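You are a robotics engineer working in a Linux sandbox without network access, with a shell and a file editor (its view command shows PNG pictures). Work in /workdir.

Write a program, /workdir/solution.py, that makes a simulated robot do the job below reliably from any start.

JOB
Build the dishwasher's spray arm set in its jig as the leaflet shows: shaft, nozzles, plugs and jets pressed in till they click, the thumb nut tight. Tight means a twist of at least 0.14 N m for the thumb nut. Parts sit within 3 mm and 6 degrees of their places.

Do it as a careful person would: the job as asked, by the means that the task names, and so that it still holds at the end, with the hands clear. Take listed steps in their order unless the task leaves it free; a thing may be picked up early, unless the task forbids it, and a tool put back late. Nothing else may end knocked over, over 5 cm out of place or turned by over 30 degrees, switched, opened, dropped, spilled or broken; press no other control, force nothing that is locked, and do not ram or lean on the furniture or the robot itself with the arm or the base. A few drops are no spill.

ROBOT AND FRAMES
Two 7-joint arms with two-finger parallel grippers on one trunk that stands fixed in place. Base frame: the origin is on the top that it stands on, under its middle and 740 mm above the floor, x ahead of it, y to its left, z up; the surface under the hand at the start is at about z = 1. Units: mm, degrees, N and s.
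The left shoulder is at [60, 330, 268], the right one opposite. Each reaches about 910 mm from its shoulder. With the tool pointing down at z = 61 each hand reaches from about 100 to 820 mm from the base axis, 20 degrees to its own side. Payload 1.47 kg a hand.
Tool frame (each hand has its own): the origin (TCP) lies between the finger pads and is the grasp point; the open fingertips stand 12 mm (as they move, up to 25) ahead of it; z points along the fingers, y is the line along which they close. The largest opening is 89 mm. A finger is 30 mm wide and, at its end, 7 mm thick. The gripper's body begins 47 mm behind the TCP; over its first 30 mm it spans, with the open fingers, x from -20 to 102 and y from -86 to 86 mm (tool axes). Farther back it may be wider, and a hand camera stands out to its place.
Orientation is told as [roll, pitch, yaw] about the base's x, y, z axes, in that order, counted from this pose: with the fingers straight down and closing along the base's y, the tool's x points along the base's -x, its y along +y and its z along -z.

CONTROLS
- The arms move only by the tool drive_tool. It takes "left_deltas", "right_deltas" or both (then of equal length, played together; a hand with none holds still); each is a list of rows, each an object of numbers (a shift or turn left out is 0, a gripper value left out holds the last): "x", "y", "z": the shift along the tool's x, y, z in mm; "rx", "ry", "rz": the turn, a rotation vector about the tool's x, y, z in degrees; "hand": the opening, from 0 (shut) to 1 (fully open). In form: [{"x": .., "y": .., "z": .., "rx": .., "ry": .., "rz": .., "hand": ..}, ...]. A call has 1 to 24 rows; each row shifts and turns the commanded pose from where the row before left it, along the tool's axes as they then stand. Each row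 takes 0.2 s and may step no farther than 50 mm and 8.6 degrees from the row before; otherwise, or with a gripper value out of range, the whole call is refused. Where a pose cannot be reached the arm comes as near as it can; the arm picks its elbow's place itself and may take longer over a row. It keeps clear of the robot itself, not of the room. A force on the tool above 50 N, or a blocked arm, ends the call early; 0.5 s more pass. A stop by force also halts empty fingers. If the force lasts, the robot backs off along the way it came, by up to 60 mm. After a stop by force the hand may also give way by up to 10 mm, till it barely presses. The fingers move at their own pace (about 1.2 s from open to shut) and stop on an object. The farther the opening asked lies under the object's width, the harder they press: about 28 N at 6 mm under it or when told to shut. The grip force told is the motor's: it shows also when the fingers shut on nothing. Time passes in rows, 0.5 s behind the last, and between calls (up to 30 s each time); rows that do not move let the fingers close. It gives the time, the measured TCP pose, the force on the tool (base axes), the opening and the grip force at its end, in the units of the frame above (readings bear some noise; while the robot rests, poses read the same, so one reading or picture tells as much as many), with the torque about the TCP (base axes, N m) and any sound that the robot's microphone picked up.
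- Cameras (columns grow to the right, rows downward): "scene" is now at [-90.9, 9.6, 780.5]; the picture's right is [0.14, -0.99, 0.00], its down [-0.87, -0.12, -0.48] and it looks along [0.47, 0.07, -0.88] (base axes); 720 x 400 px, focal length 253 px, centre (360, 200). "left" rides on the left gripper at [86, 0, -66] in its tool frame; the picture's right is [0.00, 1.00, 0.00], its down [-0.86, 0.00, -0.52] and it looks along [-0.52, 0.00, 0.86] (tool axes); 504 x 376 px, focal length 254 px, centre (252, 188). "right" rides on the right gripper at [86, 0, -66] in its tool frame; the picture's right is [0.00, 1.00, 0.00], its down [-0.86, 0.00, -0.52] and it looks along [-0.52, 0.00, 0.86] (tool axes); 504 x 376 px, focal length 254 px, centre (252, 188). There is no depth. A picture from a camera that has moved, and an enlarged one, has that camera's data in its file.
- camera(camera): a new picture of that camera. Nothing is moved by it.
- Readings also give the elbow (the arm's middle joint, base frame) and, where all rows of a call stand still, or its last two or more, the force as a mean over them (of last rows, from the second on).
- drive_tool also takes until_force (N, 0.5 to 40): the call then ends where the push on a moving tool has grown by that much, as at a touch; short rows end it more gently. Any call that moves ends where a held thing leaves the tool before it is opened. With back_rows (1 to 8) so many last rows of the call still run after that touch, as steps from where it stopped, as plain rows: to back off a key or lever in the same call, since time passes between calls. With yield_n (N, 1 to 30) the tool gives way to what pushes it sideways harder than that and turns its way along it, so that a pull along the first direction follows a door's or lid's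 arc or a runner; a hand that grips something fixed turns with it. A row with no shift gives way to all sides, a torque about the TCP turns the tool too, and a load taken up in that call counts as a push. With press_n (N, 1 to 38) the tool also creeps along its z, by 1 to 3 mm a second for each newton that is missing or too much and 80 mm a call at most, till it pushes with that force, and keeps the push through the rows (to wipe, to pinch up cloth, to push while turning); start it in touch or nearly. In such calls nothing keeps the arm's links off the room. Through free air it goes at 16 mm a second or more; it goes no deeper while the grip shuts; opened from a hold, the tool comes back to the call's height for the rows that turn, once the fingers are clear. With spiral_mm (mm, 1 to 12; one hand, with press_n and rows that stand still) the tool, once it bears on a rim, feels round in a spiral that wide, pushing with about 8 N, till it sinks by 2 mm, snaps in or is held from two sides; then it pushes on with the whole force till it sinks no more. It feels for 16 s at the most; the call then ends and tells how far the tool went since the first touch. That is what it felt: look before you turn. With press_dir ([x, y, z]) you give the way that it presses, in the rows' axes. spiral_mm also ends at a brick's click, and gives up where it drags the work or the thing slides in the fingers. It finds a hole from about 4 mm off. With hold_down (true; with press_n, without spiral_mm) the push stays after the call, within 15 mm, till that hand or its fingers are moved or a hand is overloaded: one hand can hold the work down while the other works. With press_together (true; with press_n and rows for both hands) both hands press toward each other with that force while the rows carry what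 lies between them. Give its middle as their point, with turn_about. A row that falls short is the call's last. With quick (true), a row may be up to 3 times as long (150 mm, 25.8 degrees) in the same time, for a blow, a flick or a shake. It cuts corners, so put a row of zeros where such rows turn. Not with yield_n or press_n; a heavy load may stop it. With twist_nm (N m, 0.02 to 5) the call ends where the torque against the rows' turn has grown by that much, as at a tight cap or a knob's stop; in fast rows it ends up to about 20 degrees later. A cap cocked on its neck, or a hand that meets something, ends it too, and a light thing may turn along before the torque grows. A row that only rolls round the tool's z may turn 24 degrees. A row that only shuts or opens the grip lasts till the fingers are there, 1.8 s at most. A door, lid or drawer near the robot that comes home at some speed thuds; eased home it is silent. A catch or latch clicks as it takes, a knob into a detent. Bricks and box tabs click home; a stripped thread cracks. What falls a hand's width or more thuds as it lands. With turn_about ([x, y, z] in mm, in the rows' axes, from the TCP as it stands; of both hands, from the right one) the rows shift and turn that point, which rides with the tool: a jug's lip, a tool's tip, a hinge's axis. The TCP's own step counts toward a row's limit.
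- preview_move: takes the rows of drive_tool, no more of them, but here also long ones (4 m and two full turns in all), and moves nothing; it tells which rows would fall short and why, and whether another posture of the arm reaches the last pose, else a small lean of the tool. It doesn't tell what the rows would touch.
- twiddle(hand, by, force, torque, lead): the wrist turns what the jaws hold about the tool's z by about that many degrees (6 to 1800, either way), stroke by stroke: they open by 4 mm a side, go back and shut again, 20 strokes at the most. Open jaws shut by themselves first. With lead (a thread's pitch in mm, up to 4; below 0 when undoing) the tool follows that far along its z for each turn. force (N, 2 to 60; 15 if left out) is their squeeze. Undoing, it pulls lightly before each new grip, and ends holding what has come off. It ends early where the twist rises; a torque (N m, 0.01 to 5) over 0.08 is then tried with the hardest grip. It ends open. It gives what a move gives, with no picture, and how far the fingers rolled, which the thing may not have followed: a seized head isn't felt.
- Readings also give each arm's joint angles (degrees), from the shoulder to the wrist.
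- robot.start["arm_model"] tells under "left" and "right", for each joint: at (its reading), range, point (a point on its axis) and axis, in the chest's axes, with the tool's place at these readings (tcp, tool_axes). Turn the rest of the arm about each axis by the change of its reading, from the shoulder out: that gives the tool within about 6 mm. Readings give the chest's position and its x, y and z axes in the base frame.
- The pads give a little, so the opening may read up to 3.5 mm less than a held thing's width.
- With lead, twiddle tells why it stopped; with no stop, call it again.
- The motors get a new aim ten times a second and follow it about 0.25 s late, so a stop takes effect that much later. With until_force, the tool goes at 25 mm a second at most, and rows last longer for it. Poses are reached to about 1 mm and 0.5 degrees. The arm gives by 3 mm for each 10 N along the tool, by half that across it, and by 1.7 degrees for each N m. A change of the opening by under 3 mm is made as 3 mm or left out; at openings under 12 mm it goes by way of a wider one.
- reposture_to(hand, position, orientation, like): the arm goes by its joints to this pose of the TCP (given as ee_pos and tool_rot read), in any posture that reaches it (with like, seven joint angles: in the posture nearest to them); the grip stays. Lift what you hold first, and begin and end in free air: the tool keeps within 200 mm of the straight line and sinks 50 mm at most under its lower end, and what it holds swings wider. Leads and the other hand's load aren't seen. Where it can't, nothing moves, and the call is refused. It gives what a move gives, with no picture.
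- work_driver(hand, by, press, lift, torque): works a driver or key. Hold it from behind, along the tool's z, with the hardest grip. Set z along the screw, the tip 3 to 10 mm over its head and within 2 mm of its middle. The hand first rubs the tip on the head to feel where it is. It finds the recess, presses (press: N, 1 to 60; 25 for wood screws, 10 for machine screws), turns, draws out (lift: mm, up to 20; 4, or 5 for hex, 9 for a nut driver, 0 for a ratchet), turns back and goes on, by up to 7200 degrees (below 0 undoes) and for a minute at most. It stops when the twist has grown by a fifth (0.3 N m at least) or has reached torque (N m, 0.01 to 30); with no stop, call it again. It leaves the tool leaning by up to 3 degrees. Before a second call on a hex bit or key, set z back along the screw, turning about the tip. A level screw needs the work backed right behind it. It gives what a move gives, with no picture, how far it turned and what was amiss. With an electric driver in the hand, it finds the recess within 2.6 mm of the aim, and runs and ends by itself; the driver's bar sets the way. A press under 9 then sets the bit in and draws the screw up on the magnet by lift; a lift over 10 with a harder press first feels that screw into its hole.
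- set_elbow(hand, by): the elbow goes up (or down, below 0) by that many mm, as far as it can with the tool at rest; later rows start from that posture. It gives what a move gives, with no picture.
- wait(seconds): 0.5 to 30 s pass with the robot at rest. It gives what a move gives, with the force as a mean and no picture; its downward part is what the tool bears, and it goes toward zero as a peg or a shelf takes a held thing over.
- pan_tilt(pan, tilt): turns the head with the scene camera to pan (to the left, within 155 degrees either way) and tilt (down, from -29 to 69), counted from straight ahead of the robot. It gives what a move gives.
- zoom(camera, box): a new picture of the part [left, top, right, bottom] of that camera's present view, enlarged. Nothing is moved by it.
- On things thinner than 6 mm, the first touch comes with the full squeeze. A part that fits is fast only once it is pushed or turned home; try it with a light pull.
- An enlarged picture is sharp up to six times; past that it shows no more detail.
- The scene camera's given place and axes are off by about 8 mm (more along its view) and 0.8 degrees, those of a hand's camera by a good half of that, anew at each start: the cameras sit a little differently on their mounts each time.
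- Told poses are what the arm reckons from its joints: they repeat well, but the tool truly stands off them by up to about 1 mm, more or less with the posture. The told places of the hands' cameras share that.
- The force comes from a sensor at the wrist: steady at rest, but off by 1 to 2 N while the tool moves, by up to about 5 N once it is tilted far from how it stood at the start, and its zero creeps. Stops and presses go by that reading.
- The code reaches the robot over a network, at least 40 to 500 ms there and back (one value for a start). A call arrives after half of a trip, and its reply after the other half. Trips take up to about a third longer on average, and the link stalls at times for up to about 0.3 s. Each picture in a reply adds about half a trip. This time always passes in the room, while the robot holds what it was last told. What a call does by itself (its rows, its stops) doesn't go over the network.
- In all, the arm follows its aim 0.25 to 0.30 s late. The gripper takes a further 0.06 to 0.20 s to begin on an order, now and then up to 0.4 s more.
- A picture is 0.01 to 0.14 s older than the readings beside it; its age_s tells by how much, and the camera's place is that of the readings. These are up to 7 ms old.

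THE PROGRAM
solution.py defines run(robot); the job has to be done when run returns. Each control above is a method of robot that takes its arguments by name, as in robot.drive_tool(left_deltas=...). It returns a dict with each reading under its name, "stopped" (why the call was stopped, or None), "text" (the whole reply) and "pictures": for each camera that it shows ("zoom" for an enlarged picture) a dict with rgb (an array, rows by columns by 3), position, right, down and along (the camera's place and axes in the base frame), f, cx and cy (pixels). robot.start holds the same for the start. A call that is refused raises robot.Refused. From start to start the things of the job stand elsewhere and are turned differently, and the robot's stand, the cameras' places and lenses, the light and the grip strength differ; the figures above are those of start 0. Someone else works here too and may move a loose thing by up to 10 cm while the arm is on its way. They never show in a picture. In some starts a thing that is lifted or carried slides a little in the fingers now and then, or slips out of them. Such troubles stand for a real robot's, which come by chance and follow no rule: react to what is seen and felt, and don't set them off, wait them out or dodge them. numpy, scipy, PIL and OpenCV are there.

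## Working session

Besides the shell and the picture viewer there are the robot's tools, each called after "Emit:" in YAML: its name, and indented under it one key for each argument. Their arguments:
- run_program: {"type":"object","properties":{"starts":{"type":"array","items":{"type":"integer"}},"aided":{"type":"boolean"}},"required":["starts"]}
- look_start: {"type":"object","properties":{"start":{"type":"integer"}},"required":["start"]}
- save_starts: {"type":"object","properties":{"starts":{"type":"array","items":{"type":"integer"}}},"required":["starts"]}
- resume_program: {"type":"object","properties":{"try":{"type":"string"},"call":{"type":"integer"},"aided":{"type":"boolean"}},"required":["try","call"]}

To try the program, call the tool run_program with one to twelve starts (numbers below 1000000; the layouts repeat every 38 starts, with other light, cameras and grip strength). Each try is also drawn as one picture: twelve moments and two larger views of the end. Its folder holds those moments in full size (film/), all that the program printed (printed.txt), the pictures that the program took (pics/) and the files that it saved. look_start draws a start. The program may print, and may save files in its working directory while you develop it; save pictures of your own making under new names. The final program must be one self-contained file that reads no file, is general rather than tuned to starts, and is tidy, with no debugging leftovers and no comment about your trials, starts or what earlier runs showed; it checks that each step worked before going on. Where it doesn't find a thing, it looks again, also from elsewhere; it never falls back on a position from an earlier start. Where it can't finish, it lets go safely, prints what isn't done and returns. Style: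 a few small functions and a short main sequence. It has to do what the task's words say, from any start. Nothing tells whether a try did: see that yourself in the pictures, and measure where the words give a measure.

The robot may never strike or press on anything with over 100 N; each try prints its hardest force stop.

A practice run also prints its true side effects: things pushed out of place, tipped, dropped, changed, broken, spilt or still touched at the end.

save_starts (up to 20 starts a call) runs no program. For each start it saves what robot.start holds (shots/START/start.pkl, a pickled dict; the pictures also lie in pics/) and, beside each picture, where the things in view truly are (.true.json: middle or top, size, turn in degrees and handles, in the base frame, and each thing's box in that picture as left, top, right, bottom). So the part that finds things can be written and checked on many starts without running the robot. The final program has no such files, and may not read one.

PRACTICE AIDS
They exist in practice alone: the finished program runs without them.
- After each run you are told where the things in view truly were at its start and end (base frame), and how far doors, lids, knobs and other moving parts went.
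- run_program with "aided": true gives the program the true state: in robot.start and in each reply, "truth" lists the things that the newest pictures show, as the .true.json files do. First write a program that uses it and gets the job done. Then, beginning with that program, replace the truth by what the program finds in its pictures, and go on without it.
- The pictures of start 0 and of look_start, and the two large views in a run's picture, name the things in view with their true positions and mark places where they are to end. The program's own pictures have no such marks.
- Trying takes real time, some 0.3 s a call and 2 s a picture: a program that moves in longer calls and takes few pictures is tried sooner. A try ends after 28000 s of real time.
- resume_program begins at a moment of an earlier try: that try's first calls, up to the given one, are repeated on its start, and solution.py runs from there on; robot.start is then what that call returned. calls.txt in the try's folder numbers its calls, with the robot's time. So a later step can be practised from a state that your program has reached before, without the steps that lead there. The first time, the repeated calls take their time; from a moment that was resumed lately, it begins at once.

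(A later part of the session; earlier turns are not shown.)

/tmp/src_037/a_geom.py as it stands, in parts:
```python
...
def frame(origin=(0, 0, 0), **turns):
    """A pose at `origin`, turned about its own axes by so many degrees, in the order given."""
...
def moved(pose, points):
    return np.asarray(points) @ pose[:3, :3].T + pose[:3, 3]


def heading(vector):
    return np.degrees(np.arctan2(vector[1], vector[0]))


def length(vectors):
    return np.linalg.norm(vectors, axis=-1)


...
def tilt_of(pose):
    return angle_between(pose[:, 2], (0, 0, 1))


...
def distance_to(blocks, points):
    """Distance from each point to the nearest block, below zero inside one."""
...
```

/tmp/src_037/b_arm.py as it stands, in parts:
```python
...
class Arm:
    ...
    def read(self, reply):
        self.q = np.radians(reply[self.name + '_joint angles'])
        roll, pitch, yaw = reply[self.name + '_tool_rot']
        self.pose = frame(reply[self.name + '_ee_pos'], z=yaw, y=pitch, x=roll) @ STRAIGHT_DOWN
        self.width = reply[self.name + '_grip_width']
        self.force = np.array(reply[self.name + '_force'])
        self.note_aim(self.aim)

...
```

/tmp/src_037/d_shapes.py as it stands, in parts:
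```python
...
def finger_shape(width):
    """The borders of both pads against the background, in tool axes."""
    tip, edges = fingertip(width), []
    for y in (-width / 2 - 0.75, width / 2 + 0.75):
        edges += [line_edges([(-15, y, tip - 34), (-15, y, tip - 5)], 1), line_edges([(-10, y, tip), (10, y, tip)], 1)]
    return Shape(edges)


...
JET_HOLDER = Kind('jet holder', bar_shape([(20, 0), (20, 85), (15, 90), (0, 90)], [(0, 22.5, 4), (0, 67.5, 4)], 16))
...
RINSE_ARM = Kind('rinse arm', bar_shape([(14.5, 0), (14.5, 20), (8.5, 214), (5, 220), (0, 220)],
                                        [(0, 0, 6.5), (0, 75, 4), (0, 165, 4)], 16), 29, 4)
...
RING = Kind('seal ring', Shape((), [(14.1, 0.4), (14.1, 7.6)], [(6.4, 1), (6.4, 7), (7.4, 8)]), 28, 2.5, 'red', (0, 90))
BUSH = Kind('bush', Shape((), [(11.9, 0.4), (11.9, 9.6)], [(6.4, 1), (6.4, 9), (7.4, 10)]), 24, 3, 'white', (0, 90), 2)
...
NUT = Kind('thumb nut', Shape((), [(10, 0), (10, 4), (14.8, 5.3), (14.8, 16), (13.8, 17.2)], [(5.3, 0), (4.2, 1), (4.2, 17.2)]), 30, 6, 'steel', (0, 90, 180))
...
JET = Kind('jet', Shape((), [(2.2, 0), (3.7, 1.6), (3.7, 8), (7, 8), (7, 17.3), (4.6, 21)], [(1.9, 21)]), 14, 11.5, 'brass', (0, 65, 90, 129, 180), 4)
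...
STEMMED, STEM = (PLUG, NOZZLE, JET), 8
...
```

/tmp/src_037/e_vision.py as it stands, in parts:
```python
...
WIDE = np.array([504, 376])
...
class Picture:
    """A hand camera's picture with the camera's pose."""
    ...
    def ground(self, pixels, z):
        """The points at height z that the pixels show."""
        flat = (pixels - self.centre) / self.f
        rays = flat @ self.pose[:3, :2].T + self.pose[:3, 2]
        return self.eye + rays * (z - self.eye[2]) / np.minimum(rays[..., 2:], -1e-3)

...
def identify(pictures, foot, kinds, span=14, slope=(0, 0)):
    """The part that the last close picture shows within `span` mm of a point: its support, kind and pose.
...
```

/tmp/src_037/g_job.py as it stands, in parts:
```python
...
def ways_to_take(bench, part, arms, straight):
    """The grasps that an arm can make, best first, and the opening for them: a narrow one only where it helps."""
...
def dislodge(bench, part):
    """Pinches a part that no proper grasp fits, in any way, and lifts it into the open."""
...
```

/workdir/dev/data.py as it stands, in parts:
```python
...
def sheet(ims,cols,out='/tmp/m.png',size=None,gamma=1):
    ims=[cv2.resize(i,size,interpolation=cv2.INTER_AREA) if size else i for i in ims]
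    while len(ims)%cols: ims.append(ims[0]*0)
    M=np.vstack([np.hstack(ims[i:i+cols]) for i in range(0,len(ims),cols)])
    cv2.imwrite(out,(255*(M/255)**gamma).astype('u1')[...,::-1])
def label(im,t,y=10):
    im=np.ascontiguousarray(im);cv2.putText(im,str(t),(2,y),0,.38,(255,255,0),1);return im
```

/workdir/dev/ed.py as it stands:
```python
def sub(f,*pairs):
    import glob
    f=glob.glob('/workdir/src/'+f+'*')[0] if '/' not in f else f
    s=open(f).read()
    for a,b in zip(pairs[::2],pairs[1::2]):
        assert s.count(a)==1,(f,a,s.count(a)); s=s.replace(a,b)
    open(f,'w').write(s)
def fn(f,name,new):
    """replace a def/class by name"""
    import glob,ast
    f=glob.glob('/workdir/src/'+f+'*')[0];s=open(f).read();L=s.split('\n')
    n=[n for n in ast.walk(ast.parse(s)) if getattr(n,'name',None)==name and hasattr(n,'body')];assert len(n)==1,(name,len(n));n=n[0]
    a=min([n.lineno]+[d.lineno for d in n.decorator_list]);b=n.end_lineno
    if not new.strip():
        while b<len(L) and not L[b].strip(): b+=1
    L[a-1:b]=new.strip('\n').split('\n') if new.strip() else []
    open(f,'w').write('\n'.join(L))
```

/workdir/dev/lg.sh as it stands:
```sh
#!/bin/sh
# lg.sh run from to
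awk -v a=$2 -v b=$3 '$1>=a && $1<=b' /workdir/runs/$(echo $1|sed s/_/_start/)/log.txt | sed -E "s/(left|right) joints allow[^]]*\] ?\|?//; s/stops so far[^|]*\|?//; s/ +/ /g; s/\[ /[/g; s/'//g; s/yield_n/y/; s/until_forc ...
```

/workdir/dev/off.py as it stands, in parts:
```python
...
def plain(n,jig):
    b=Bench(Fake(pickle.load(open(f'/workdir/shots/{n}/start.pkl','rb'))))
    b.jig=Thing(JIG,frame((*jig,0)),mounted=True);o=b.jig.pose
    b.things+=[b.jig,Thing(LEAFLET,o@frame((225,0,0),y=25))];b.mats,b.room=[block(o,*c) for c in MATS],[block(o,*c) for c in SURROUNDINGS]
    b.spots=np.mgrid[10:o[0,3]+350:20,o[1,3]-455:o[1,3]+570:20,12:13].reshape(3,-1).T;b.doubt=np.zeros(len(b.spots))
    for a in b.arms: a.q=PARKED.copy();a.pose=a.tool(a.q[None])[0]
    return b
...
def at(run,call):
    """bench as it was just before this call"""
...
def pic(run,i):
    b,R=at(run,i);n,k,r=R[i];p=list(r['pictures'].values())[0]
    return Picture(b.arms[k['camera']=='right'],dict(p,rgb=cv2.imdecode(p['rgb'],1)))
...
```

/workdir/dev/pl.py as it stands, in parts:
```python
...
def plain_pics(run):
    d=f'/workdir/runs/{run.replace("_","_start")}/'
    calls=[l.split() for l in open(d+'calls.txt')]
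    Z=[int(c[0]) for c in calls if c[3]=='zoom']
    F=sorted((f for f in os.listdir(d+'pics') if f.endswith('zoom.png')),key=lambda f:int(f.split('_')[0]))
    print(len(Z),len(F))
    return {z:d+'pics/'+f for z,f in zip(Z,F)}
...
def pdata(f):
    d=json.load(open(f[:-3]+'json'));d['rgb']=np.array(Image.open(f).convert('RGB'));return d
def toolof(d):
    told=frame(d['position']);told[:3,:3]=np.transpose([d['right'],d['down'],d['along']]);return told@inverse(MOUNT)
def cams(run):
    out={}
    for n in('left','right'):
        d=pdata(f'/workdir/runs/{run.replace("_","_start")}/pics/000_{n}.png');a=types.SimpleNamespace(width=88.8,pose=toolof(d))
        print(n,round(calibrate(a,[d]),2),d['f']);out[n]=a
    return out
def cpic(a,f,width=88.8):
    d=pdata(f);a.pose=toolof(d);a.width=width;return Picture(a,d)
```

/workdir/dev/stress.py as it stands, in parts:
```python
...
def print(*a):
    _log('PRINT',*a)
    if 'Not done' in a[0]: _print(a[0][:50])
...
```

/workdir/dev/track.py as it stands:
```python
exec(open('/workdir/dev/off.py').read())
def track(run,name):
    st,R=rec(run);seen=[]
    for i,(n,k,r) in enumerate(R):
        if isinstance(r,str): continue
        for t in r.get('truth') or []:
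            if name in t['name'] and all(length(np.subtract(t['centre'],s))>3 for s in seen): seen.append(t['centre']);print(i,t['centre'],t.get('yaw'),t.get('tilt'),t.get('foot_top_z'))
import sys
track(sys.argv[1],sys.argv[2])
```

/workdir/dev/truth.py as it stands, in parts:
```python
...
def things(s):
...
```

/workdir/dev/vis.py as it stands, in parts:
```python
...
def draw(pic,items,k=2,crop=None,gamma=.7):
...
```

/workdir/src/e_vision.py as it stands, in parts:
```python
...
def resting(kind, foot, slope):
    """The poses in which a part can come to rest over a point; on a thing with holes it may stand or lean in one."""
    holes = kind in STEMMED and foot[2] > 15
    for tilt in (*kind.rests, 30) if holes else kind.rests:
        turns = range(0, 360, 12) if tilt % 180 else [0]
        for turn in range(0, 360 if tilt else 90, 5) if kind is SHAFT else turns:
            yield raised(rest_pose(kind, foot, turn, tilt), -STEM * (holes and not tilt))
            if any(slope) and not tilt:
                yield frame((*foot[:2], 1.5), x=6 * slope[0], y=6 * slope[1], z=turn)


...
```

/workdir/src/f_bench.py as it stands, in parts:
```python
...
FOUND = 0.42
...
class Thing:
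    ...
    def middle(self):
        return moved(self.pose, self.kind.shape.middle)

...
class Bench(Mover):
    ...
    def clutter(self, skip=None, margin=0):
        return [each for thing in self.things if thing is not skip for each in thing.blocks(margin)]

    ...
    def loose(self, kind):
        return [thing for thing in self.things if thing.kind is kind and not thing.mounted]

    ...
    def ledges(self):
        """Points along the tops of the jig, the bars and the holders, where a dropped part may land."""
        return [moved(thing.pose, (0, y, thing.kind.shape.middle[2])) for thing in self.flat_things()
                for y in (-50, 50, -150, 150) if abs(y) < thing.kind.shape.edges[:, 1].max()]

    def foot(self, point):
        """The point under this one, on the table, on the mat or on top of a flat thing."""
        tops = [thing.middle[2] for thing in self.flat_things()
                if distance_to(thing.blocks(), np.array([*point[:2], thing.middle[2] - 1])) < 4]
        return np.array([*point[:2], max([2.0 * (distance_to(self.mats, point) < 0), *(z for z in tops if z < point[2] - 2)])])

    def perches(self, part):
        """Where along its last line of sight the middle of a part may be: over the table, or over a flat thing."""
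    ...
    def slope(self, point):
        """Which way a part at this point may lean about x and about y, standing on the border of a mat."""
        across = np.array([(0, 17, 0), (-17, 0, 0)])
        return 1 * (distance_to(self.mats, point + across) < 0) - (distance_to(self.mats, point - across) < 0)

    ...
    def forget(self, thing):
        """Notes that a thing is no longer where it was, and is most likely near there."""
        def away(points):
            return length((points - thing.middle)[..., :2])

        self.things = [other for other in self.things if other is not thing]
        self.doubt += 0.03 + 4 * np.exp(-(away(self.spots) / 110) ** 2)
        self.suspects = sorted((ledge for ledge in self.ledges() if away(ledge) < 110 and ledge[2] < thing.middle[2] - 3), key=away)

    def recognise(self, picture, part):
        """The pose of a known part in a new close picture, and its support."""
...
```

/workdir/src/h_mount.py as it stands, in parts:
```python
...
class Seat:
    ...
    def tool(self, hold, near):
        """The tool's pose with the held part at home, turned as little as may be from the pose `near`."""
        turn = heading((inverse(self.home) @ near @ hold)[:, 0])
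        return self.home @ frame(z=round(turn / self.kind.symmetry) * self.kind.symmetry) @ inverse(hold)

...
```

```bash
cd /workdir && python3 - <<'E'
exec(open('/workdir/dev/pl.py').read())
M=plain_pics('038_1007');C=cams('038_1007')
for n in C: print(n,C[n].camera_error[:3,3],Rotation.from_matrix(C[n].camera_error[:3,:3]).as_rotvec(degrees=True))
hp=frame((380,-62,2),z=90);bp=frame((309,-45,18));ims=[]
for k in (651,660,663,694,701,704):
    p=cpic(C['right'],M[k]);print(k,p.eye,p.tool[:3,3])
    ims.append(label(draw(p,[(JET_HOLDER.shape,hp),(BUSH.shape,bp)],1),str(k)))
for n in C:
    d=pdata(f'runs/038_start1007/pics/000_{n}.png');a=C[n];a.pose=toolof(d);a.width=88.8;p=Picture(a,d);ims.append(label(draw(p,[(finger_shape(88.8),a.pose)],1),n))
sheet(ims,3)
E
head -12 runs/038_start1007/calls.txt | tr '\n' ';'
```

```text
282 282
left 0.92 254.3
right 0.95 254.3
left [1.1 2.7 0.1] [ 0.   0.  -0.2]
right [ 5.  -3.2 -2.4] [ 0.  -0.   0.1]
651 [308.7 -51.  343.1] [291.2 -11.2 239.4]
660 [ 349.3 -128.   152.3] [308.4 -47.   85.7]
663 [ 304.5 -183.5  196.5] [309.1 -88.7 136. ]
694 [315.  -41.  342.5] [310.1 -83.9 238.6]
701 [398.4 -26.3 152.7] [309.9 -44.2  85.7]
704 [381.3  72.1 196.6] [330.2  -7.8 136.1]
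1 4.6 s reposture_to;2 6.6 s reposture_to;3 6.6 s camera;4 10.2 s reposture_to;5 10.2 s camera;6 13.0 s reposture_to;7 13.1 s camera;8 25.0 s zoom;9 26.4 s zoom;10 27.7 s zoom;11 29.2 s zoom;12 30.4 s zoom;
```

View /tmp/m.png

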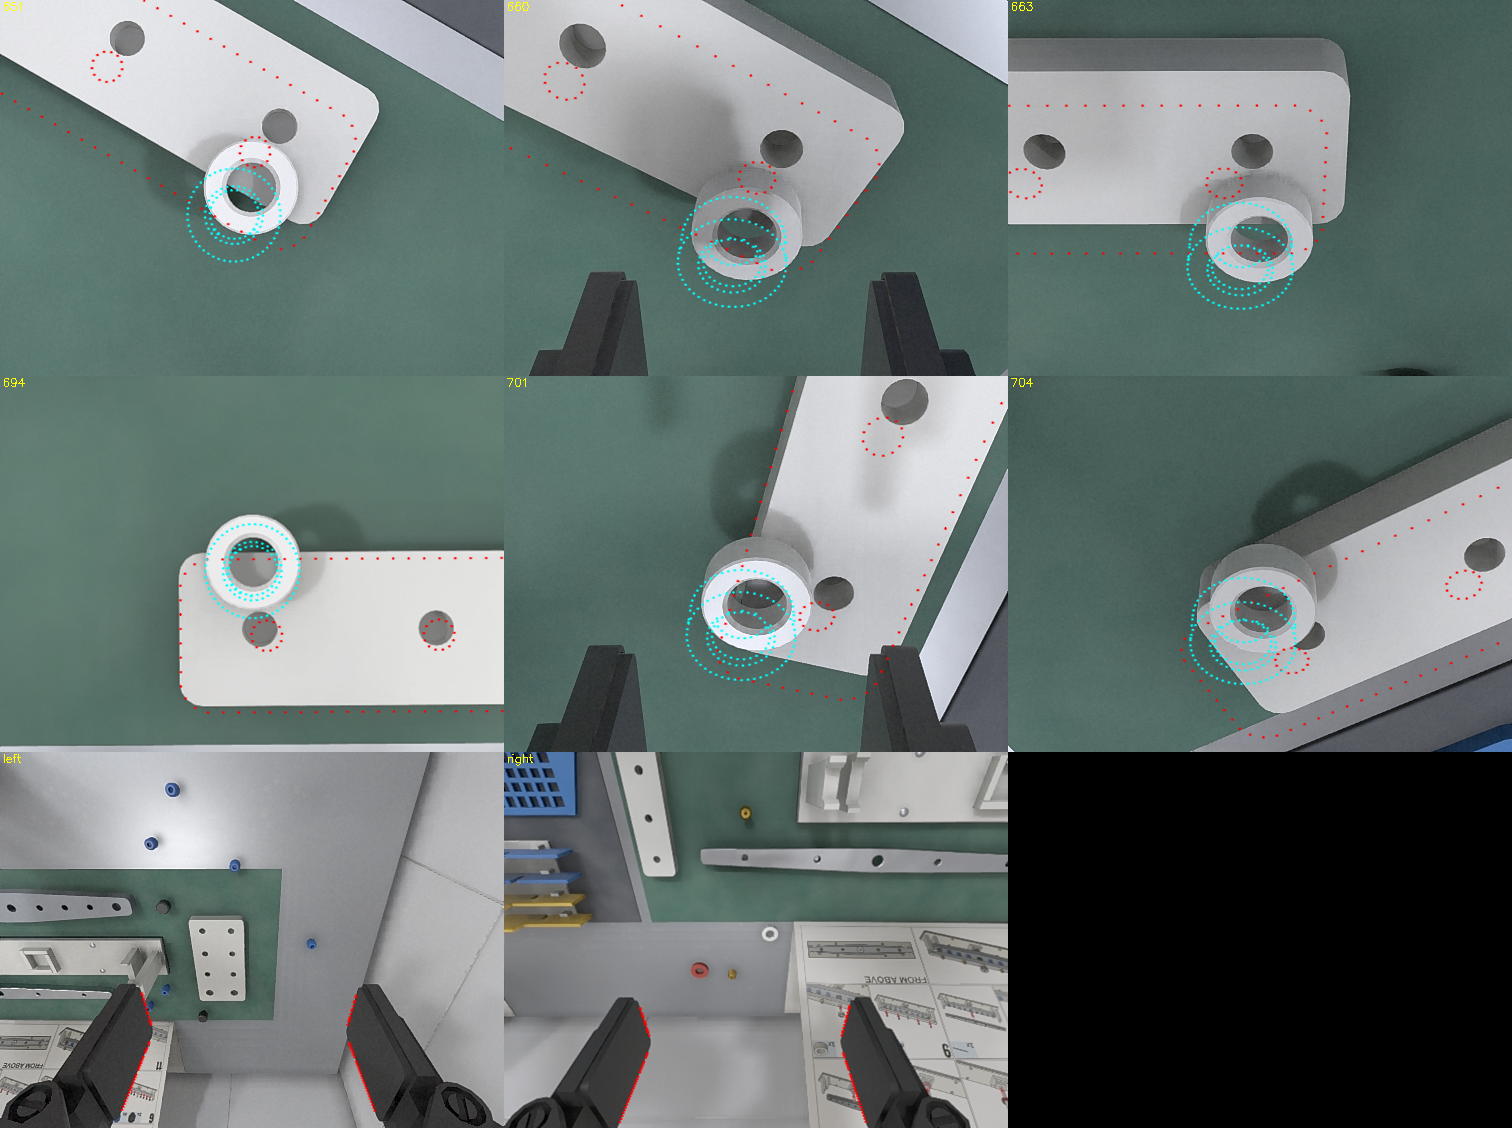

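```bash
cd /workdir && python3 - <<'E'
exec(open('/workdir/dev/pl.py').read())
M=plain_pics('038_1007');C=cams('038_1007')
b=plain(0,(369.3,330));a=C['left']
hp=frame((380,-62,2),z=90)
for off in (0,-3):
  b.things=b.things[:2]+[Thing(JET_HOLDER,frame((0,off,0))@hp)]
  for k0,ks in((651,(660,663)),(680,(687,690)),(694,(701,704)),(423,(645,648))):
    c=cpic(C['right'] if k0==694 else a,M[k0]);pt=c.ground(WIDE/2,12);sup,kind,pose=identify([c],b.foot(pt),[BUSH],16);t=Thing(kind,pose,(c,));out=f'{off} {k0} {sup:.2f} {t.middle.round(1)}'
    for k,w in zip(ks,(38,88.8)):
        p=cpic(a,M[k],w);n=len(list(b.perches(t)));pose,sup=b.recognise(p,t)
        if sup>FOUND: t.pose,t.pictures=pose,(*t.pictures[-1:],p)
        out+=f' | {k} n{n} {sup:.2f} {t.middle.round(1)}'
    print(out)
ims=[]
for run,pt,k0 in(('037_201',(536,359,17),607),('037_199',(436,-159,8),110),('037_203',(291,65,24),112),('037_205',(350,-35,19),124)):
    st,R=rec(run);pt=np.array(pt,float);got=[]
    for i,(n,k,r) in enumerate(R):
        if i>k0 and n=='zoom':
            d=r['pictures']['zoom'];v=(pt-d['position'])@np.transpose([d['right'],d['down'],d['along']]);u=v[:2]/v[2]*d['f']+(d['cx'],d['cy'])
            if v[2]>0 and abs(u[0]-252)<200 and abs(u[1]-188)<150: got.append((i,cv2.getRectSubPix(cv2.imdecode(d['rgb'],1),(240,240),tuple(map(float,u))),u.round()))
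    print(run,[(g[0],*map(int,g[2])) for g in got])
    row=[label(g[1],f'{run} {g[0]}') for g in got[:6]];ims+=row+[np.zeros((240,240,3),'u1')]*(6-len(row))
sheet(ims,6)
E
```

```text
282 282
left 0.92 254.3
right 0.95 254.3
0 651 0.40 [309.6 -46.2   7.2] | 660 n2 0.67 [309.8 -45.4  23.2] | 663 n2 0.66 [308.5 -45.7  23.2]
0 680 0.43 [309.5 -46.4   7.2] | 687 n2 0.69 [309.7 -45.   23.2] | 690 n2 0.68 [308.5 -45.6  23.2]
0 694 0.45 [308.3 -43.2   7.2] | 701 n2 0.71 [310.3 -44.3  23.2] | 704 n1 0.71 [310.7 -43.6  23.2]
0 423 0.44 [308.5 -46.1   7.2] | 645 n2 0.69 [309.6 -45.   23.2] | 648 n2 0.75 [310.4 -45.2  23.2]
-3 651 0.40 [309.6 -46.2   7.2] | 660 n2 0.67 [309.8 -45.4  23.2] | 663 n2 0.66 [308.5 -45.7  23.2]
-3 680 0.43 [309.5 -46.4   7.2] | 687 n2 0.69 [309.7 -45.   23.2] | 690 n2 0.68 [308.5 -45.6  23.2]
-3 694 0.45 [308.3 -43.2   7.2] | 701 n2 0.71 [310.3 -44.3  23.2] | 704 n1 0.71 [310.7 -43.6  23.2]
-3 423 0.44 [308.5 -46.1   7.2] | 645 n2 0.69 [309.6 -45.   23.2] | 648 n2 0.75 [310.4 -45.2  23.2]
037_201 [(633, 273, 64), (635, 179, 64), (650, 194, 249), (651, 90, 282), (652, 90, 145), (705, 283, 247), (728, 279, 209), (731, 180, 143), (732, 171, 306), (735, 265, 307), (749, 224, 189), (755, 228, 259), (756, 332, 269), (758, 139, 254), (759, 186, 325), (795, 374, 232), (797, 180, 312), (798, 119, 256), (802, 312, 276), (804, 401, 173), (805, 312, 224), (806, 340, 173), (831, 338, 189), (833, 258, 293), (834, 338, 307), (835, 220, 151), (840, 301, 321), (841, 267, 245), (903, 223, 223), (905, 251, 138), (907, 425, 185), (910, 293, 317), (912, 336, 279)]
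037_199 [(163, 261, 216), (168, 268, 215), (171, 273, 210), (172, 356, 235), (174, 269, 216), (177, 259, 204), (180, 261, 215), (183, 261, 207), (186, 261, 214), (191, 268, 169), (195, 272, 178), (199, 262, 178), (207, 265, 213), (212, 278, 176), (216, 360, 142), (218, 271, 174), (223, 262, 204), (228, 268, 212), (233, 267, 185), (242, 266, 182), (246, 261, 211), (252, 272, 182), (255, 271, 173), (260, 188, 134), (265, 266, 214), (268, 260, 211), (273, 268, 173)]
037_203 [(115, 395, 253), (117, 115, 232), (119, 301, 287), (128, 296, 285), (130, 115, 235), (134, 332, 236), (179, 293, 268), (263, 395, 139), (319, 208, 179), (349, 298, 186), (370, 332, 236), (387, 427, 274), (406, 175, 166)]
037_205 [(147, 414, 232), (267, 438, 159), (271, 138, 199), (285, 82, 69), (290, 174, 140), (294, 390, 73), (298, 291, 172), (432, 422, 237), (436, 157, 239), (451, 393, 139), (455, 174, 141), (463, 211, 168)]
```

View /tmp/m.png

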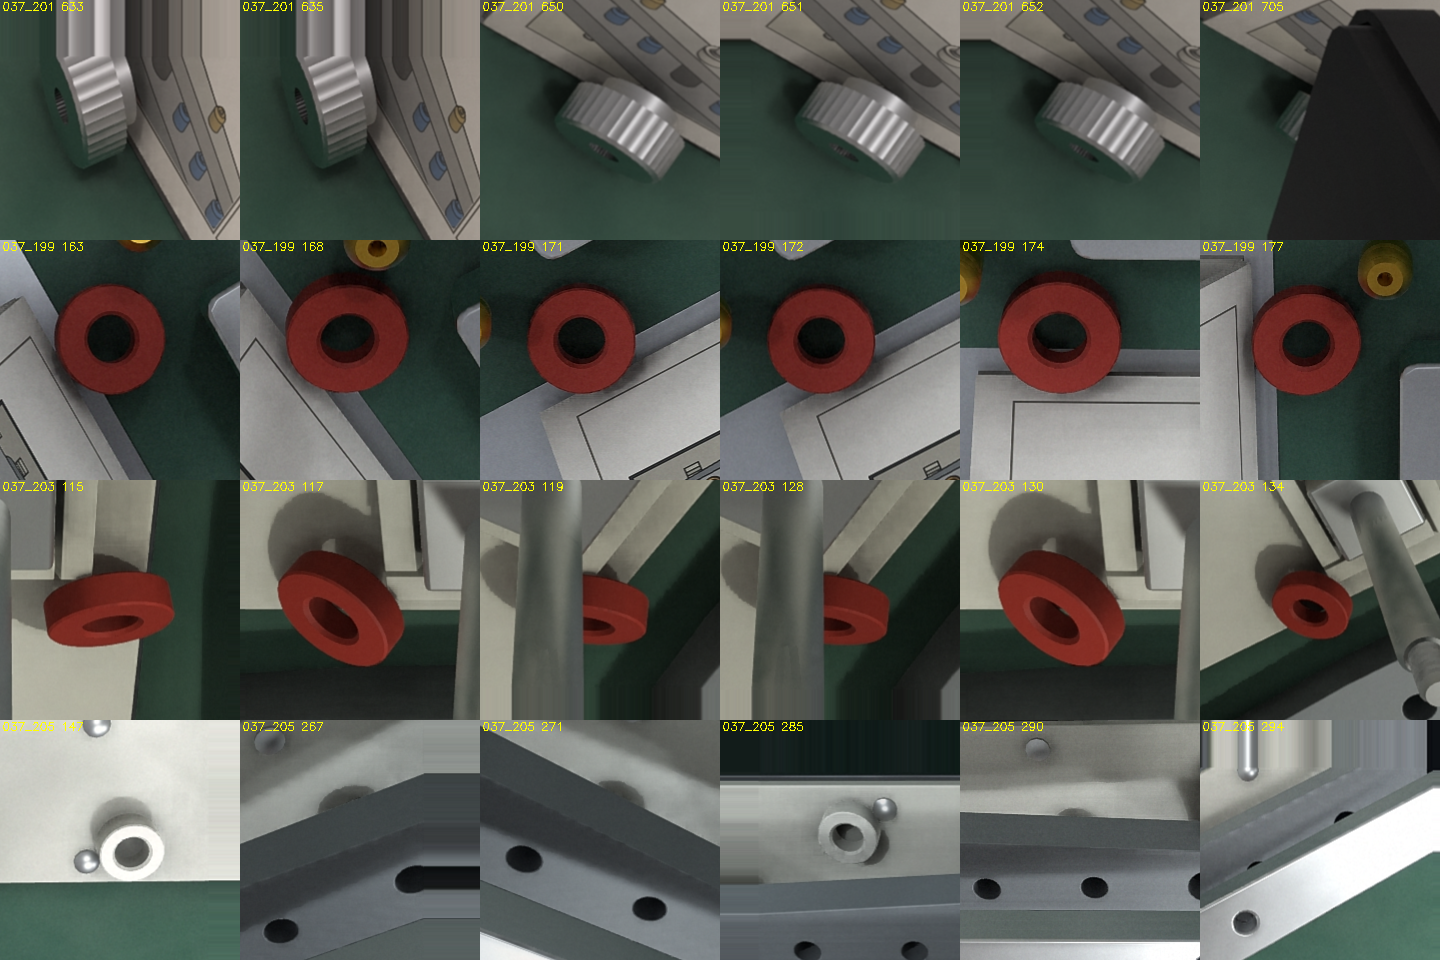

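```bash
cd /workdir && for s in 197 204 194; do echo == $s; grep -E "DROP|PRINT|DISLODGE|refresh.*shaft|SEARCH.*shaft\[|scan.*shaft" runs/037_start$s/log.txt | cut -c1-120 | tail -14; done; python3 - <<'E'
exec(open('/workdir/dev/pl.py').read())
b,R=at('037_201',650);pt=np.array([536,359,12.])
for k in(650,728,749,755,756,805,831,841,903):
    p=pic('037_201',k);s,kind,pose=identify([p],b.foot(pt),[NUT],16,b.slope(pt))
    print(k,round(s,2),kind and (moved(pose,kind.shape.middle).round(),round(tilt_of(pose)),distance_to(b.clutter(),moved(pose,kind.shape.middle)).round(1)))
E
```

```text
== 197
 115  246.1 scan right [ 396. -107.  238.] pics 5 shaft[430 -44  17]t96
 117  257.8   refresh right True shaft[430 -40  19]t87 [0.1 3.9 1.5]
 117  257.8   DISLODGE shaft[430 -40  19]t87
 124  281.1 PRINT Setback: no grasp fits the shaft as it lay
 155  329.7 scan right [ 470. -120.  238.] pics 6 shaft[431 -41  17]t97
 157  342.6   refresh right True shaft[432 -40  15]t86 [ 1.7  0.9 -2.3]
 157  342.6   DISLODGE shaft[432 -40  15]t86
 167  377.9 PRINT Setback: no grasp fits the shaft as it lay
 175  384.4 scan right [430. -15. 240.] pics 6 shaft[440 -32  17]t96
 179  402.6   refresh left True shaft[439 -34  18]t95 [-0.5 -2.1  1. ]
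 179  402.6   DISLODGE shaft[439 -34  18]t95
 188  434.9 PRINT Setback: no grasp fits the shaft as it lay
 398  821.6 PRINT Setback: CAP
 398  821.6 PRINT Not done: the shaft and the parts after it are not mounted
== 204
  44  115.4 scan right [ 550. -344.  238.] pics 4 shaft[ 560 -348   16]t6 jet[ 515 -307   12]t0
  69  193.7   refresh right True shaft[ 561 -346   16]t5 [0.6 1.4 0. ]
  75  206.5 DROP shaft 0.82 [375.2  28.6 135.3]
  77  209.2 PRINT Setback: the shaft slipped out of the fingers
 109  266.7 PRINT Setback: the shaft is not in its seat
 397  871.0 PRINT Setback: CAP
 397  871.0 PRINT Not done: the shaft and the parts after it are not mounted
== 194
 463  905.8 PRINT Setback: the jet did not find its way in
 505  976.2 PRINT Setback: the jet did not find its way in
 548 1050.9 PRINT Setback: the jet did not find its way in
 562 1079.7 PRINT Setback: the jet slipped out of the fingers
 570 1092.0 PRINT Setback: the jet is not in its seat
 626 1186.4 PRINT Setback: the jet did not find its way in
 670 1262.0 PRINT Setback: the jet did not find its way in
 713 1340.4 PRINT Setback: the jet did not find its way in
 755 1413.5 PRINT Setback: the jet did not find its way in
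 769 1441.8 PRINT Setback: the fingers missed the jet
 778 1457.5 PRINT Setback: the jet slipped out of the fingers
 778 1457.5 PRINT Setback: CAP
 778 1457.5 PRINT Not done: the jet and the parts after it are not mounted
    if NUT in _DROP: stack(BUSH,98);stack(NUT,108)
650 0.49 (array([537., 357.,  17.]), 90, np.float64(-5.7))
728 0.36 (array([534., 361.,  17.]), 89, np.float64(-5.5))
749 0.34 (array([550., 344.,  17.]), 86, np.float64(-3.9))
755 0.44 (array([535., 358.,  17.]), 90, np.float64(-5.6))
756 0.34 (array([550., 344.,  17.]), 85, np.float64(-4.0))
805 0.38 (array([533., 359.,  17.]), 90, np.float64(-5.5))
831 0.43 (array([534., 358.,  17.]), 90, np.float64(-5.5))
841 0 None
903 0.42 (array([534., 359.,  17.]), 89, np.float64(-5.5))
```

```bash
cd /workdir && grep -nE "DROP|MOUNT|PRINT" runs/037_start194/log.txt | cut -c1-100 | tail -24 | head -14; sh dev/lg.sh 037_194 425 506 170 | grep -v "drive" | head -40; python3 dev/track.py 037_194 jet | tail -20 | cut -c1-200
```

```text
159: 321  666.3 MOUNT rinse arm (0.0, 0.0, 82.0)
165: 333  692.2 DROP rinse arm 0.54 [474.4 104.1 125.4]
168: 335  694.7 PRINT Setback: the rinse arm slipped out of the fingers
182: 353  725.9 PRINT Setback: the rinse arm is not in its seat
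206: 393  802.2 MOUNT jet (0.0, 75.0, 8.0)
211: 403  819.4 DROP jet 0.71 [306.4  77.8 172.5]
214: 405  822.0 PRINT Setback: the jet slipped out of the fingers
220: 412  832.6 PRINT Setback: the jet is not in its seat
236: 463  905.8 PRINT Setback: the jet did not find its way in
249: 505  976.2 PRINT Setback: the jet did not find its way in
262: 548 1050.9 PRINT Setback: the jet did not find its way in
271: 562 1079.7 PRINT Setback: the jet slipped out of the fingers
277: 570 1092.0 PRINT Setback: the jet is not in its seat
294: 626 1186.4 PRINT Setback: the jet did not find its way in
 429 853.7 refresh left True jet[286 -161 12]t0 [0.9 0.8 0. ]
 437 865.6 hold 0.62 [0.7 0.2 0. ] r[0. -0.6 0. ] at [0.7 0.2 36.1]
 438 865.6 locate True 0.72 0.73 [0.9 -0.7 -0. ] r[0. 0. -0.] at [369.9 206. 104. ]
 439 867.2 home [368.7 206.2 140.1] now [368.8 206. 158.3]
 462 903.5 HOLE False dabs 7 dz 0.1 sunk 0.1
 463 905.8 PRINT Setback: the jet did not find its way in
 463 905.8 PUTDOWN left jet 1
 472 925.6 refresh left True jet[470 -148 12]t0 [0.3 0.7 -0.1]
 479 936.0 hold 0.6 [0.1 0.2 0. ] r[0. -0.6 -0. ] at [-0.2 0.2 36.8]
 480 936.0 locate True 0.73 0.73 [-0.1 -0.6 -0. ] r[0. 0. -0.1] at [369.9 205.4 104. ]
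 481 937.6 home [369.7 205.6 140.8] now [369.5 205.4 158.3]
 504 973.9 HOLE False dabs 7 dz -0.5 sunk -0.0
 505 976.2 PRINT Setback: the jet did not find its way in
 505 976.2 PUTDOWN left jet 0
433 [287.0, -162.0, 215.0] 149.0 1 [204.0, 226.0]
434 [369.0, 207.0, 158.0] -151.0 2 [147.0, 169.0]
438 [370.0, 206.0, 133.0] -149.0 1 [122.0, 144.0]
439 [380.0, 205.0, 131.0] -149.0 1 [121.0, 142.0]
440 [375.0, 207.0, 123.0] -149.0 1 [112.0, 133.0]
441 [369.0, 206.0, 128.0] -149.0 1 [118.0, 139.0]
442 [369.0, 206.0, 123.0] -149.0 1 [112.0, 133.0]
501 [372.0, 206.0, 127.0] -149.0 1 [116.0, 137.0]
504 [373.0, 205.0, 156.0] -149.0 1 [146.0, 167.0]
505 [469.0, -149.0, 62.0] -150.0 1 [52.0, 73.0]
506 [469.0, -148.0, 23.0] -150.0 1 [12.0, 33.0]
507 [470.0, -149.0, 13.0] -150.0 1 [2.0, 23.0]
518 [469.0, -149.0, 72.0] -149.0 1 [62.0, 83.0]
523 [370.0, 200.0, 133.0] -134.0 1 [122.0, 144.0]
525 [376.0, 201.0, 123.0] -134.0 1 [112.0, 133.0]
527 [370.0, 201.0, 123.0] -134.0 1 [112.0, 133.0]
529 [371.0, 199.0, 127.0] -134.0 1 [117.0, 138.0]
547 [367.0, 204.0, 158.0] -134.0 1 [147.0, 168.0]
561 [471.0, 36.0, 9.0] -177.0 90 [1.0, 17.0]
822 [489.0, 293.0, 13.0] 162.0 180 [2.0, 23.0]
```

```bash
cd /workdir && sh dev/lg.sh 037_194 321 404 170 | grep -v "drive" | head -50; python3 dev/track.py 037_194 "rinse arm" | tail -8 | cut -c1-200; python3 - <<'E'
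exec(open('/workdir/dev/pl.py').read())
st,R=rec('037_194');ims=[]
for k in [i for i in range(380,480) if R[i][0] in('zoom','camera')]:
    if k in range(413,434) or k in range(440,478): continue
    b,_=at('037_194',k+1);p=pic('037_194',k);ims.append(label(draw(p,[(t.kind.shape,t.pose) for t in b.things if t.kind is RINSE_ARM],1),str(k)))
sheet(ims[:9],3)
E
```

```text
 321 666.3 locate True 0.58 0.57 [-1.1 -1. -0. ] r[0. 0. 0.] at [368.5 129.5 72. ]
 321 666.3 is_in True 0.85 [0.3 0.2 1.4] r[1.2 -0.6 -0. ]
 321 666.3 MOUNT rinse arm (0.0, 0.0, 82.0)
 325 676.0 refresh left True rinse arm[508 76 18]t0 [0.1 12.6 0.3]
 328 684.0 refresh left True rinse arm[508 75 18]t0 [-0.1 -0. -0.2]
 333 692.2 DROP rinse arm 0.54 [474.4 104.1 125.4]
 335 694.7 PRINT Setback: the rinse arm slipped out of the fingers
 338 699.1 locate True 0.49 0.51 [-1.2 3.1 0. ] r[0. 0. 0.6] at [367.3 132.7 96. ]
 340 701.5 locate True 0.54 0.54 [1.2 0.1 0. ] r[0. 0. -0.3] at [368.5 132.8 96. ]
 342 704.4 locate True 0.58 0.58 [0.5 -1.4 0. ] r[0. 0. -0.1] at [369.1 131.4 96. ]
 342 704.4 is_in False 0.1 [-0. 0. 10.1] r[0.1 0. 0.2]
 342 704.4 COMEDOWN
 349 720.5 locate True 0.52 0.52 [-2.1 -0.2 0. ] r[0. 0. 0.4] at [367. 131.2 96. ]
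 351 723.0 locate True 0.49 0.5 [0.6 0.9 0. ] r[0. 0. -0.] at [367.6 132.1 96. ]
 353 725.9 locate True 0.58 0.58 [-1. -2.1 0. ] r[0. 0. -0.1] at [366.5 130. 96. ]
 353 725.9 is_in False 0.11 [0. -0. 7.] r[-0. -0. 0.]
 353 725.9 PRINT Setback: the rinse arm is not in its seat
 356 729.2 scan left [436. 132. 238.] pics 2 rinse arm[514 106 18]t0 nozzle[422 253 13]t180
 360 744.3 refresh left True rinse arm[515 105 18]t0 [1.7 -0.6 -0. ]
 364 751.3 PUTDOWN left rinse arm 0
 375 771.9 refresh left True rinse arm[248 72 18]t0 [-2.6 -0. -2.4]
 383 784.4 hold 0.4 [-0.9 0.2 0. ] r[0. -0.8 -0.1] at [-0.5 0.2 29.1]
 383 784.4 locate True 0.58 0.57 [2.1 0.7 -0. ] r[0. 0. 0.2] at [368.6 130.7 96. ]
 384 784.4 locate True 0.62 0.62 [0.6 -0.6 0. ] r[0. 0. -0.] at [369.2 130.1 96. ]
 385 786.5 home [369.4 130. 125.1] now [368.6 130. 176.3]
 393 802.2 locate True 0.39 0.41 [0. 2.1 0. ] r[0. 0. -0.5] at [369.2 132.2 96. ]
 393 802.2 is_in True 0.67 [0.1 -0. 1.4] r[-0.1 -0.3 0. ]
 393 802.2 MOUNT jet (0.0, 75.0, 8.0)
 397 809.0 refresh left True jet[154 -33 10]t0 [0.8 0.5 0. ]
 403 819.4 DROP jet 0.71 [306.4 77.8 172.5]
368 [250.0, 72.0, 13.0] -90.0 169 [2.0, 23.0]
369 [249.0, 72.0, 10.0] -90.0 180 [2.0, 18.0]
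378 [249.0, 72.0, 70.0] -90.0 180 [62.0, 78.0]
380 [436.0, 130.0, 180.0] -90.0 180 [171.0, 189.0]
384 [369.0, 130.0, 155.0] -90.0 179 [145.0, 166.0]
385 [370.0, 130.0, 148.0] -90.0 179 [138.0, 159.0]
386 [370.0, 130.0, 122.0] -90.0 179 [111.0, 132.0]
387 [370.0, 129.0, 105.0] -90.0 180 [96.0, 113.0]
```

View /tmp/m.png

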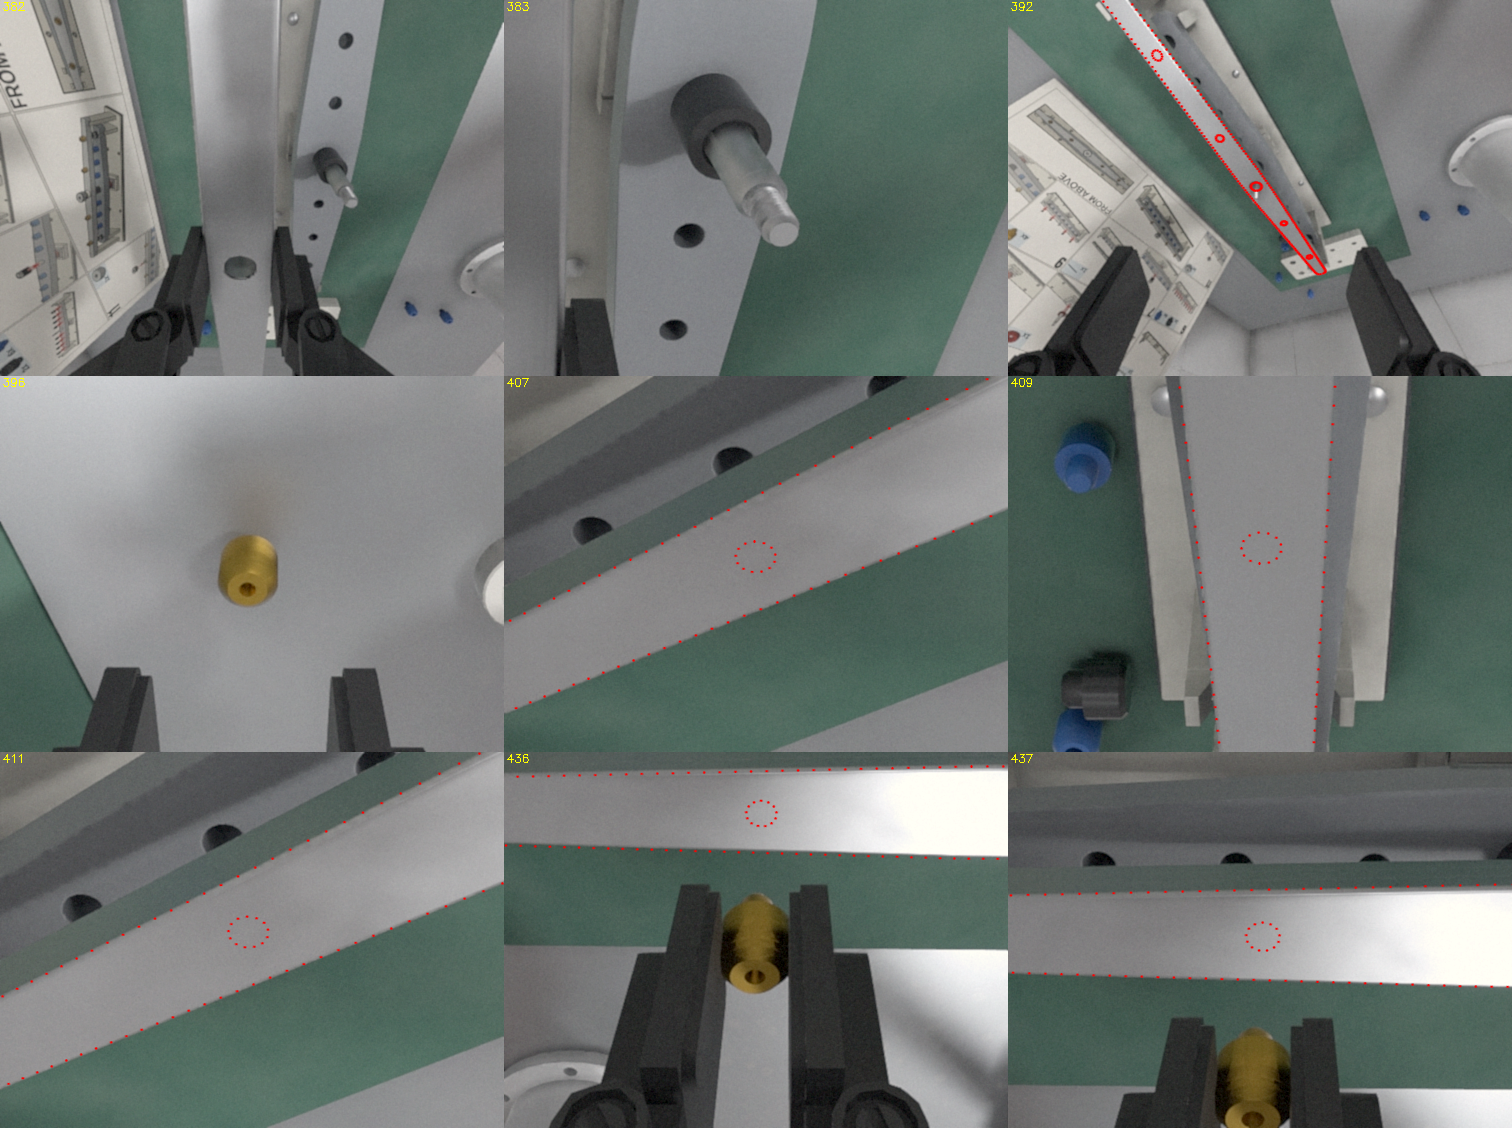

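```bash
cd /workdir && python3 - <<'E'
exec(open('dev/ed.py').read())
sub('f_',"        self.suspects = sorted((ledge","        self.suspects += sorted((ledge")
sub('e_','''    """The poses in which a part can come to rest over a point; on a thing with holes it may stand or lean in one."""
    holes = kind in STEMMED and foot[2] > 15
    for tilt in (*kind.rests, 30) if holes else kind.rests:
''','''    """The poses in which a part can come to rest over a point; on top of a thing it may also lean, or stand in a hole."""
    holes = kind in STEMMED and foot[2] > 15
    leaning = (30,) if holes else (30, 48) if kind in (RING, BUSH) and 10 < foot[2] < 15 else ()
    for tilt in (*kind.rests, *leaning):
''')
E
python3 - <<'E'
exec(open('/workdir/dev/pl.py').read())
run='037_203';b,R=at(run,134);print(b.ledges()[:4])
for k in(134,136,179,263,319,349,370,406):
    if R[k][0]!='zoom': continue
    p=pic(run,k);t0=time.time();s,kind,pose=identify([p],b.ledges()[0],[RING],60)
    print(k,round(s,2),kind and (moved(pose,kind.shape.middle).round(),round(tilt_of(pose)),round(heading(pose[:,2])),b.foot(moved(pose,kind.shape.middle))),round(time.time()-t0,1))
    if k==134: t=Thing(kind,pose,(p,))
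for k in(115,117,130):
    pose,s=b.recognise(pic(run,k),t);print(k,round(s,2),pose is not None and (moved(pose,RING.shape.middle).round(),round(tilt_of(pose)),round(heading(pose[:,2]))))
b.things.append(t);print('ways',len(ways_to_take(b,t,b.arms,False)[0]))
class Stop(Exception): pass
def begin(r,w): print('dislodge options',len(r));raise Stop
b.begin=begin
try: dislodge(b,t)
except Stop: pass
# flat parts on the jig stay flat
run='037_205';b,R=at(run,147)
for k in(147,285):
    p=pic(run,k);s,kind,pose=identify([p],np.array([340,-50,14.]),[BUSH],60);print(k,round(s,2),kind and (moved(pose,kind.shape.middle).round(),round(tilt_of(pose))))
run='037_199';b,R=at(run,229);print([(t.kind.name,t.middle.round()) for t in b.things if length(t.middle-(436,-159,6))<120])
b.things=[t for t in b.things if t.kind is not RING]
t=Thing(RING,frame((436,-159,2)));b.things.append(t);print(len(ways_to_take(b,t,b.arms,False)[0]))
j=min(b.loose(JET),key=lambda j:length(j.middle-t.middle));print('jet',len(ways_to_take(b,j,b.arms,False)[0]));b.things.remove(j);print('ring then',len(ways_to_take(b,t,b.arms,False)[0]))
E
python3 dev/track.py 037_203 "seal ring" | tail -1
```

```text
[array([319.3, -20.9,  14. ]), array([319.2,  79.1,  14. ]), array([ 319.4, -120.9,   14. ]), array([319.2, 179.1,  14. ])]
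134 0 None 0.0
136 0 None 0.0
179 0 None 0.0
263 0 None 0.0
319 0 None 0.0
349 0 None 0.0
370 0 None 0.0
406 0 None 0.0
110 [291.0, 65.0, 24.0] -95.0 152 [12.0, 36.0]
Traceback (most recent call last):
  File "<stdin>", line 9, in <module>
  File "/workdir/src/f_bench.py", line 255, in recognise
    kinds, results = (PLUG, SLEEVE) if part.kind.colour == 'black' else (part.kind,), [(0, None, 0)]
                                       ^^^^^^^^^^^^^^^^
AttributeError: 'NoneType' object has no attribute 'colour'
```

```bash
cd /workdir && python3 - <<'E'
exec(open('/workdir/dev/pl.py').read())
run='037_203';b,R=at(run,134)
for k in(134,179,263,319,349,370,406):
    if R[k][0]!='zoom': continue
    p=pic(run,k);t0=time.time();s,kind,pose=identify([p],b.ledges()[1],[RING],60)
    print(k,round(s,2),kind and (moved(pose,kind.shape.middle).round(),round(tilt_of(pose)),round(heading(pose[:,2])),b.foot(moved(pose,kind.shape.middle))),round(time.time()-t0,1))
    if k==134: t=Thing(kind,pose,(p,))
for k in(115,117,130):
    pose,s=b.recognise(pic(run,k),t);print(k,round(s,2),pose is not None and (moved(pose,RING.shape.middle).round(),round(tilt_of(pose)),round(heading(pose[:,2]))))
b.things.append(t);print('ways',len(ways_to_take(b,t,b.arms,False)[0]))
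class Stop(Exception): pass
def begin(r,w): print('dislodge options',len(r));raise Stop
b.begin=begin
try: dislodge(b,t)
except Stop: pass
run='037_205';b,R=at(run,147)
for k in(147,285):
    p=pic(run,k);s,kind,pose=identify([p],np.array([340,-50,14.]),[BUSH],60);print(k,round(s,2),kind and (moved(pose,kind.shape.middle).round(),round(tilt_of(pose))))
run='037_199';b,R=at(run,229);print([(t.kind.name,t.middle.round()) for t in b.things if length(t.middle-(436,-159,6))<120])
b.things=[t for t in b.things if t.kind is not RING]
t=Thing(RING,frame((436,-159,2)));b.things.append(t);print(len(ways_to_take(b,t,b.arms,False)[0]))
j=min(b.loose(JET),key=lambda j:length(j.middle-t.middle));print('jet',len(ways_to_take(b,j,b.arms,False)[0]));b.things.remove(j);print('ring then',len(ways_to_take(b,t,b.arms,False)[0]))
E
```

```text
134 0.5 (array([290.,  64.,  24.]), 30, 100, array([290.3,  63.9,  14. ])) 0.6
179 0.5 (array([292.,  65.,  24.]), 30, 103, array([291.6,  64.7,  14. ])) 0.6
263 0.54 (array([291.,  65.,  24.]), 29, 101, array([291.2,  65.4,  14. ])) 0.6
319 0.52 (array([289.,  64.,  24.]), 29, 100, array([289.3,  63.9,  14. ])) 0.6
349 0.51 (array([291.,  65.,  24.]), 29, 102, array([290.6,  64.6,  14. ])) 0.6
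370 0.49 (array([290.,  64.,  24.]), 30, 102, array([290.4,  63.9,  14. ])) 0.6
406 0.51 (array([289.,  63.,  24.]), 29, 101, array([289.4,  63.4,  14. ])) 0.6
115 0.54 (array([290.,  64.,  24.]), 28, 106)
117 0.55 (array([291.,  64.,  24.]), 28, 103)
130 0.55 (array([291.,  64.,  24.]), 28, 103)
ways 0
dislodge options 80
147 0.59 (array([350., -36.,  19.]), 0)
285 0.49 (array([347., -35.,  19.]), 0)
[('jet', array([ 412., -184.,   12.])), ('jet', array([ 341., -109.,   12.]))]
0
jet 989
ring then 9
```

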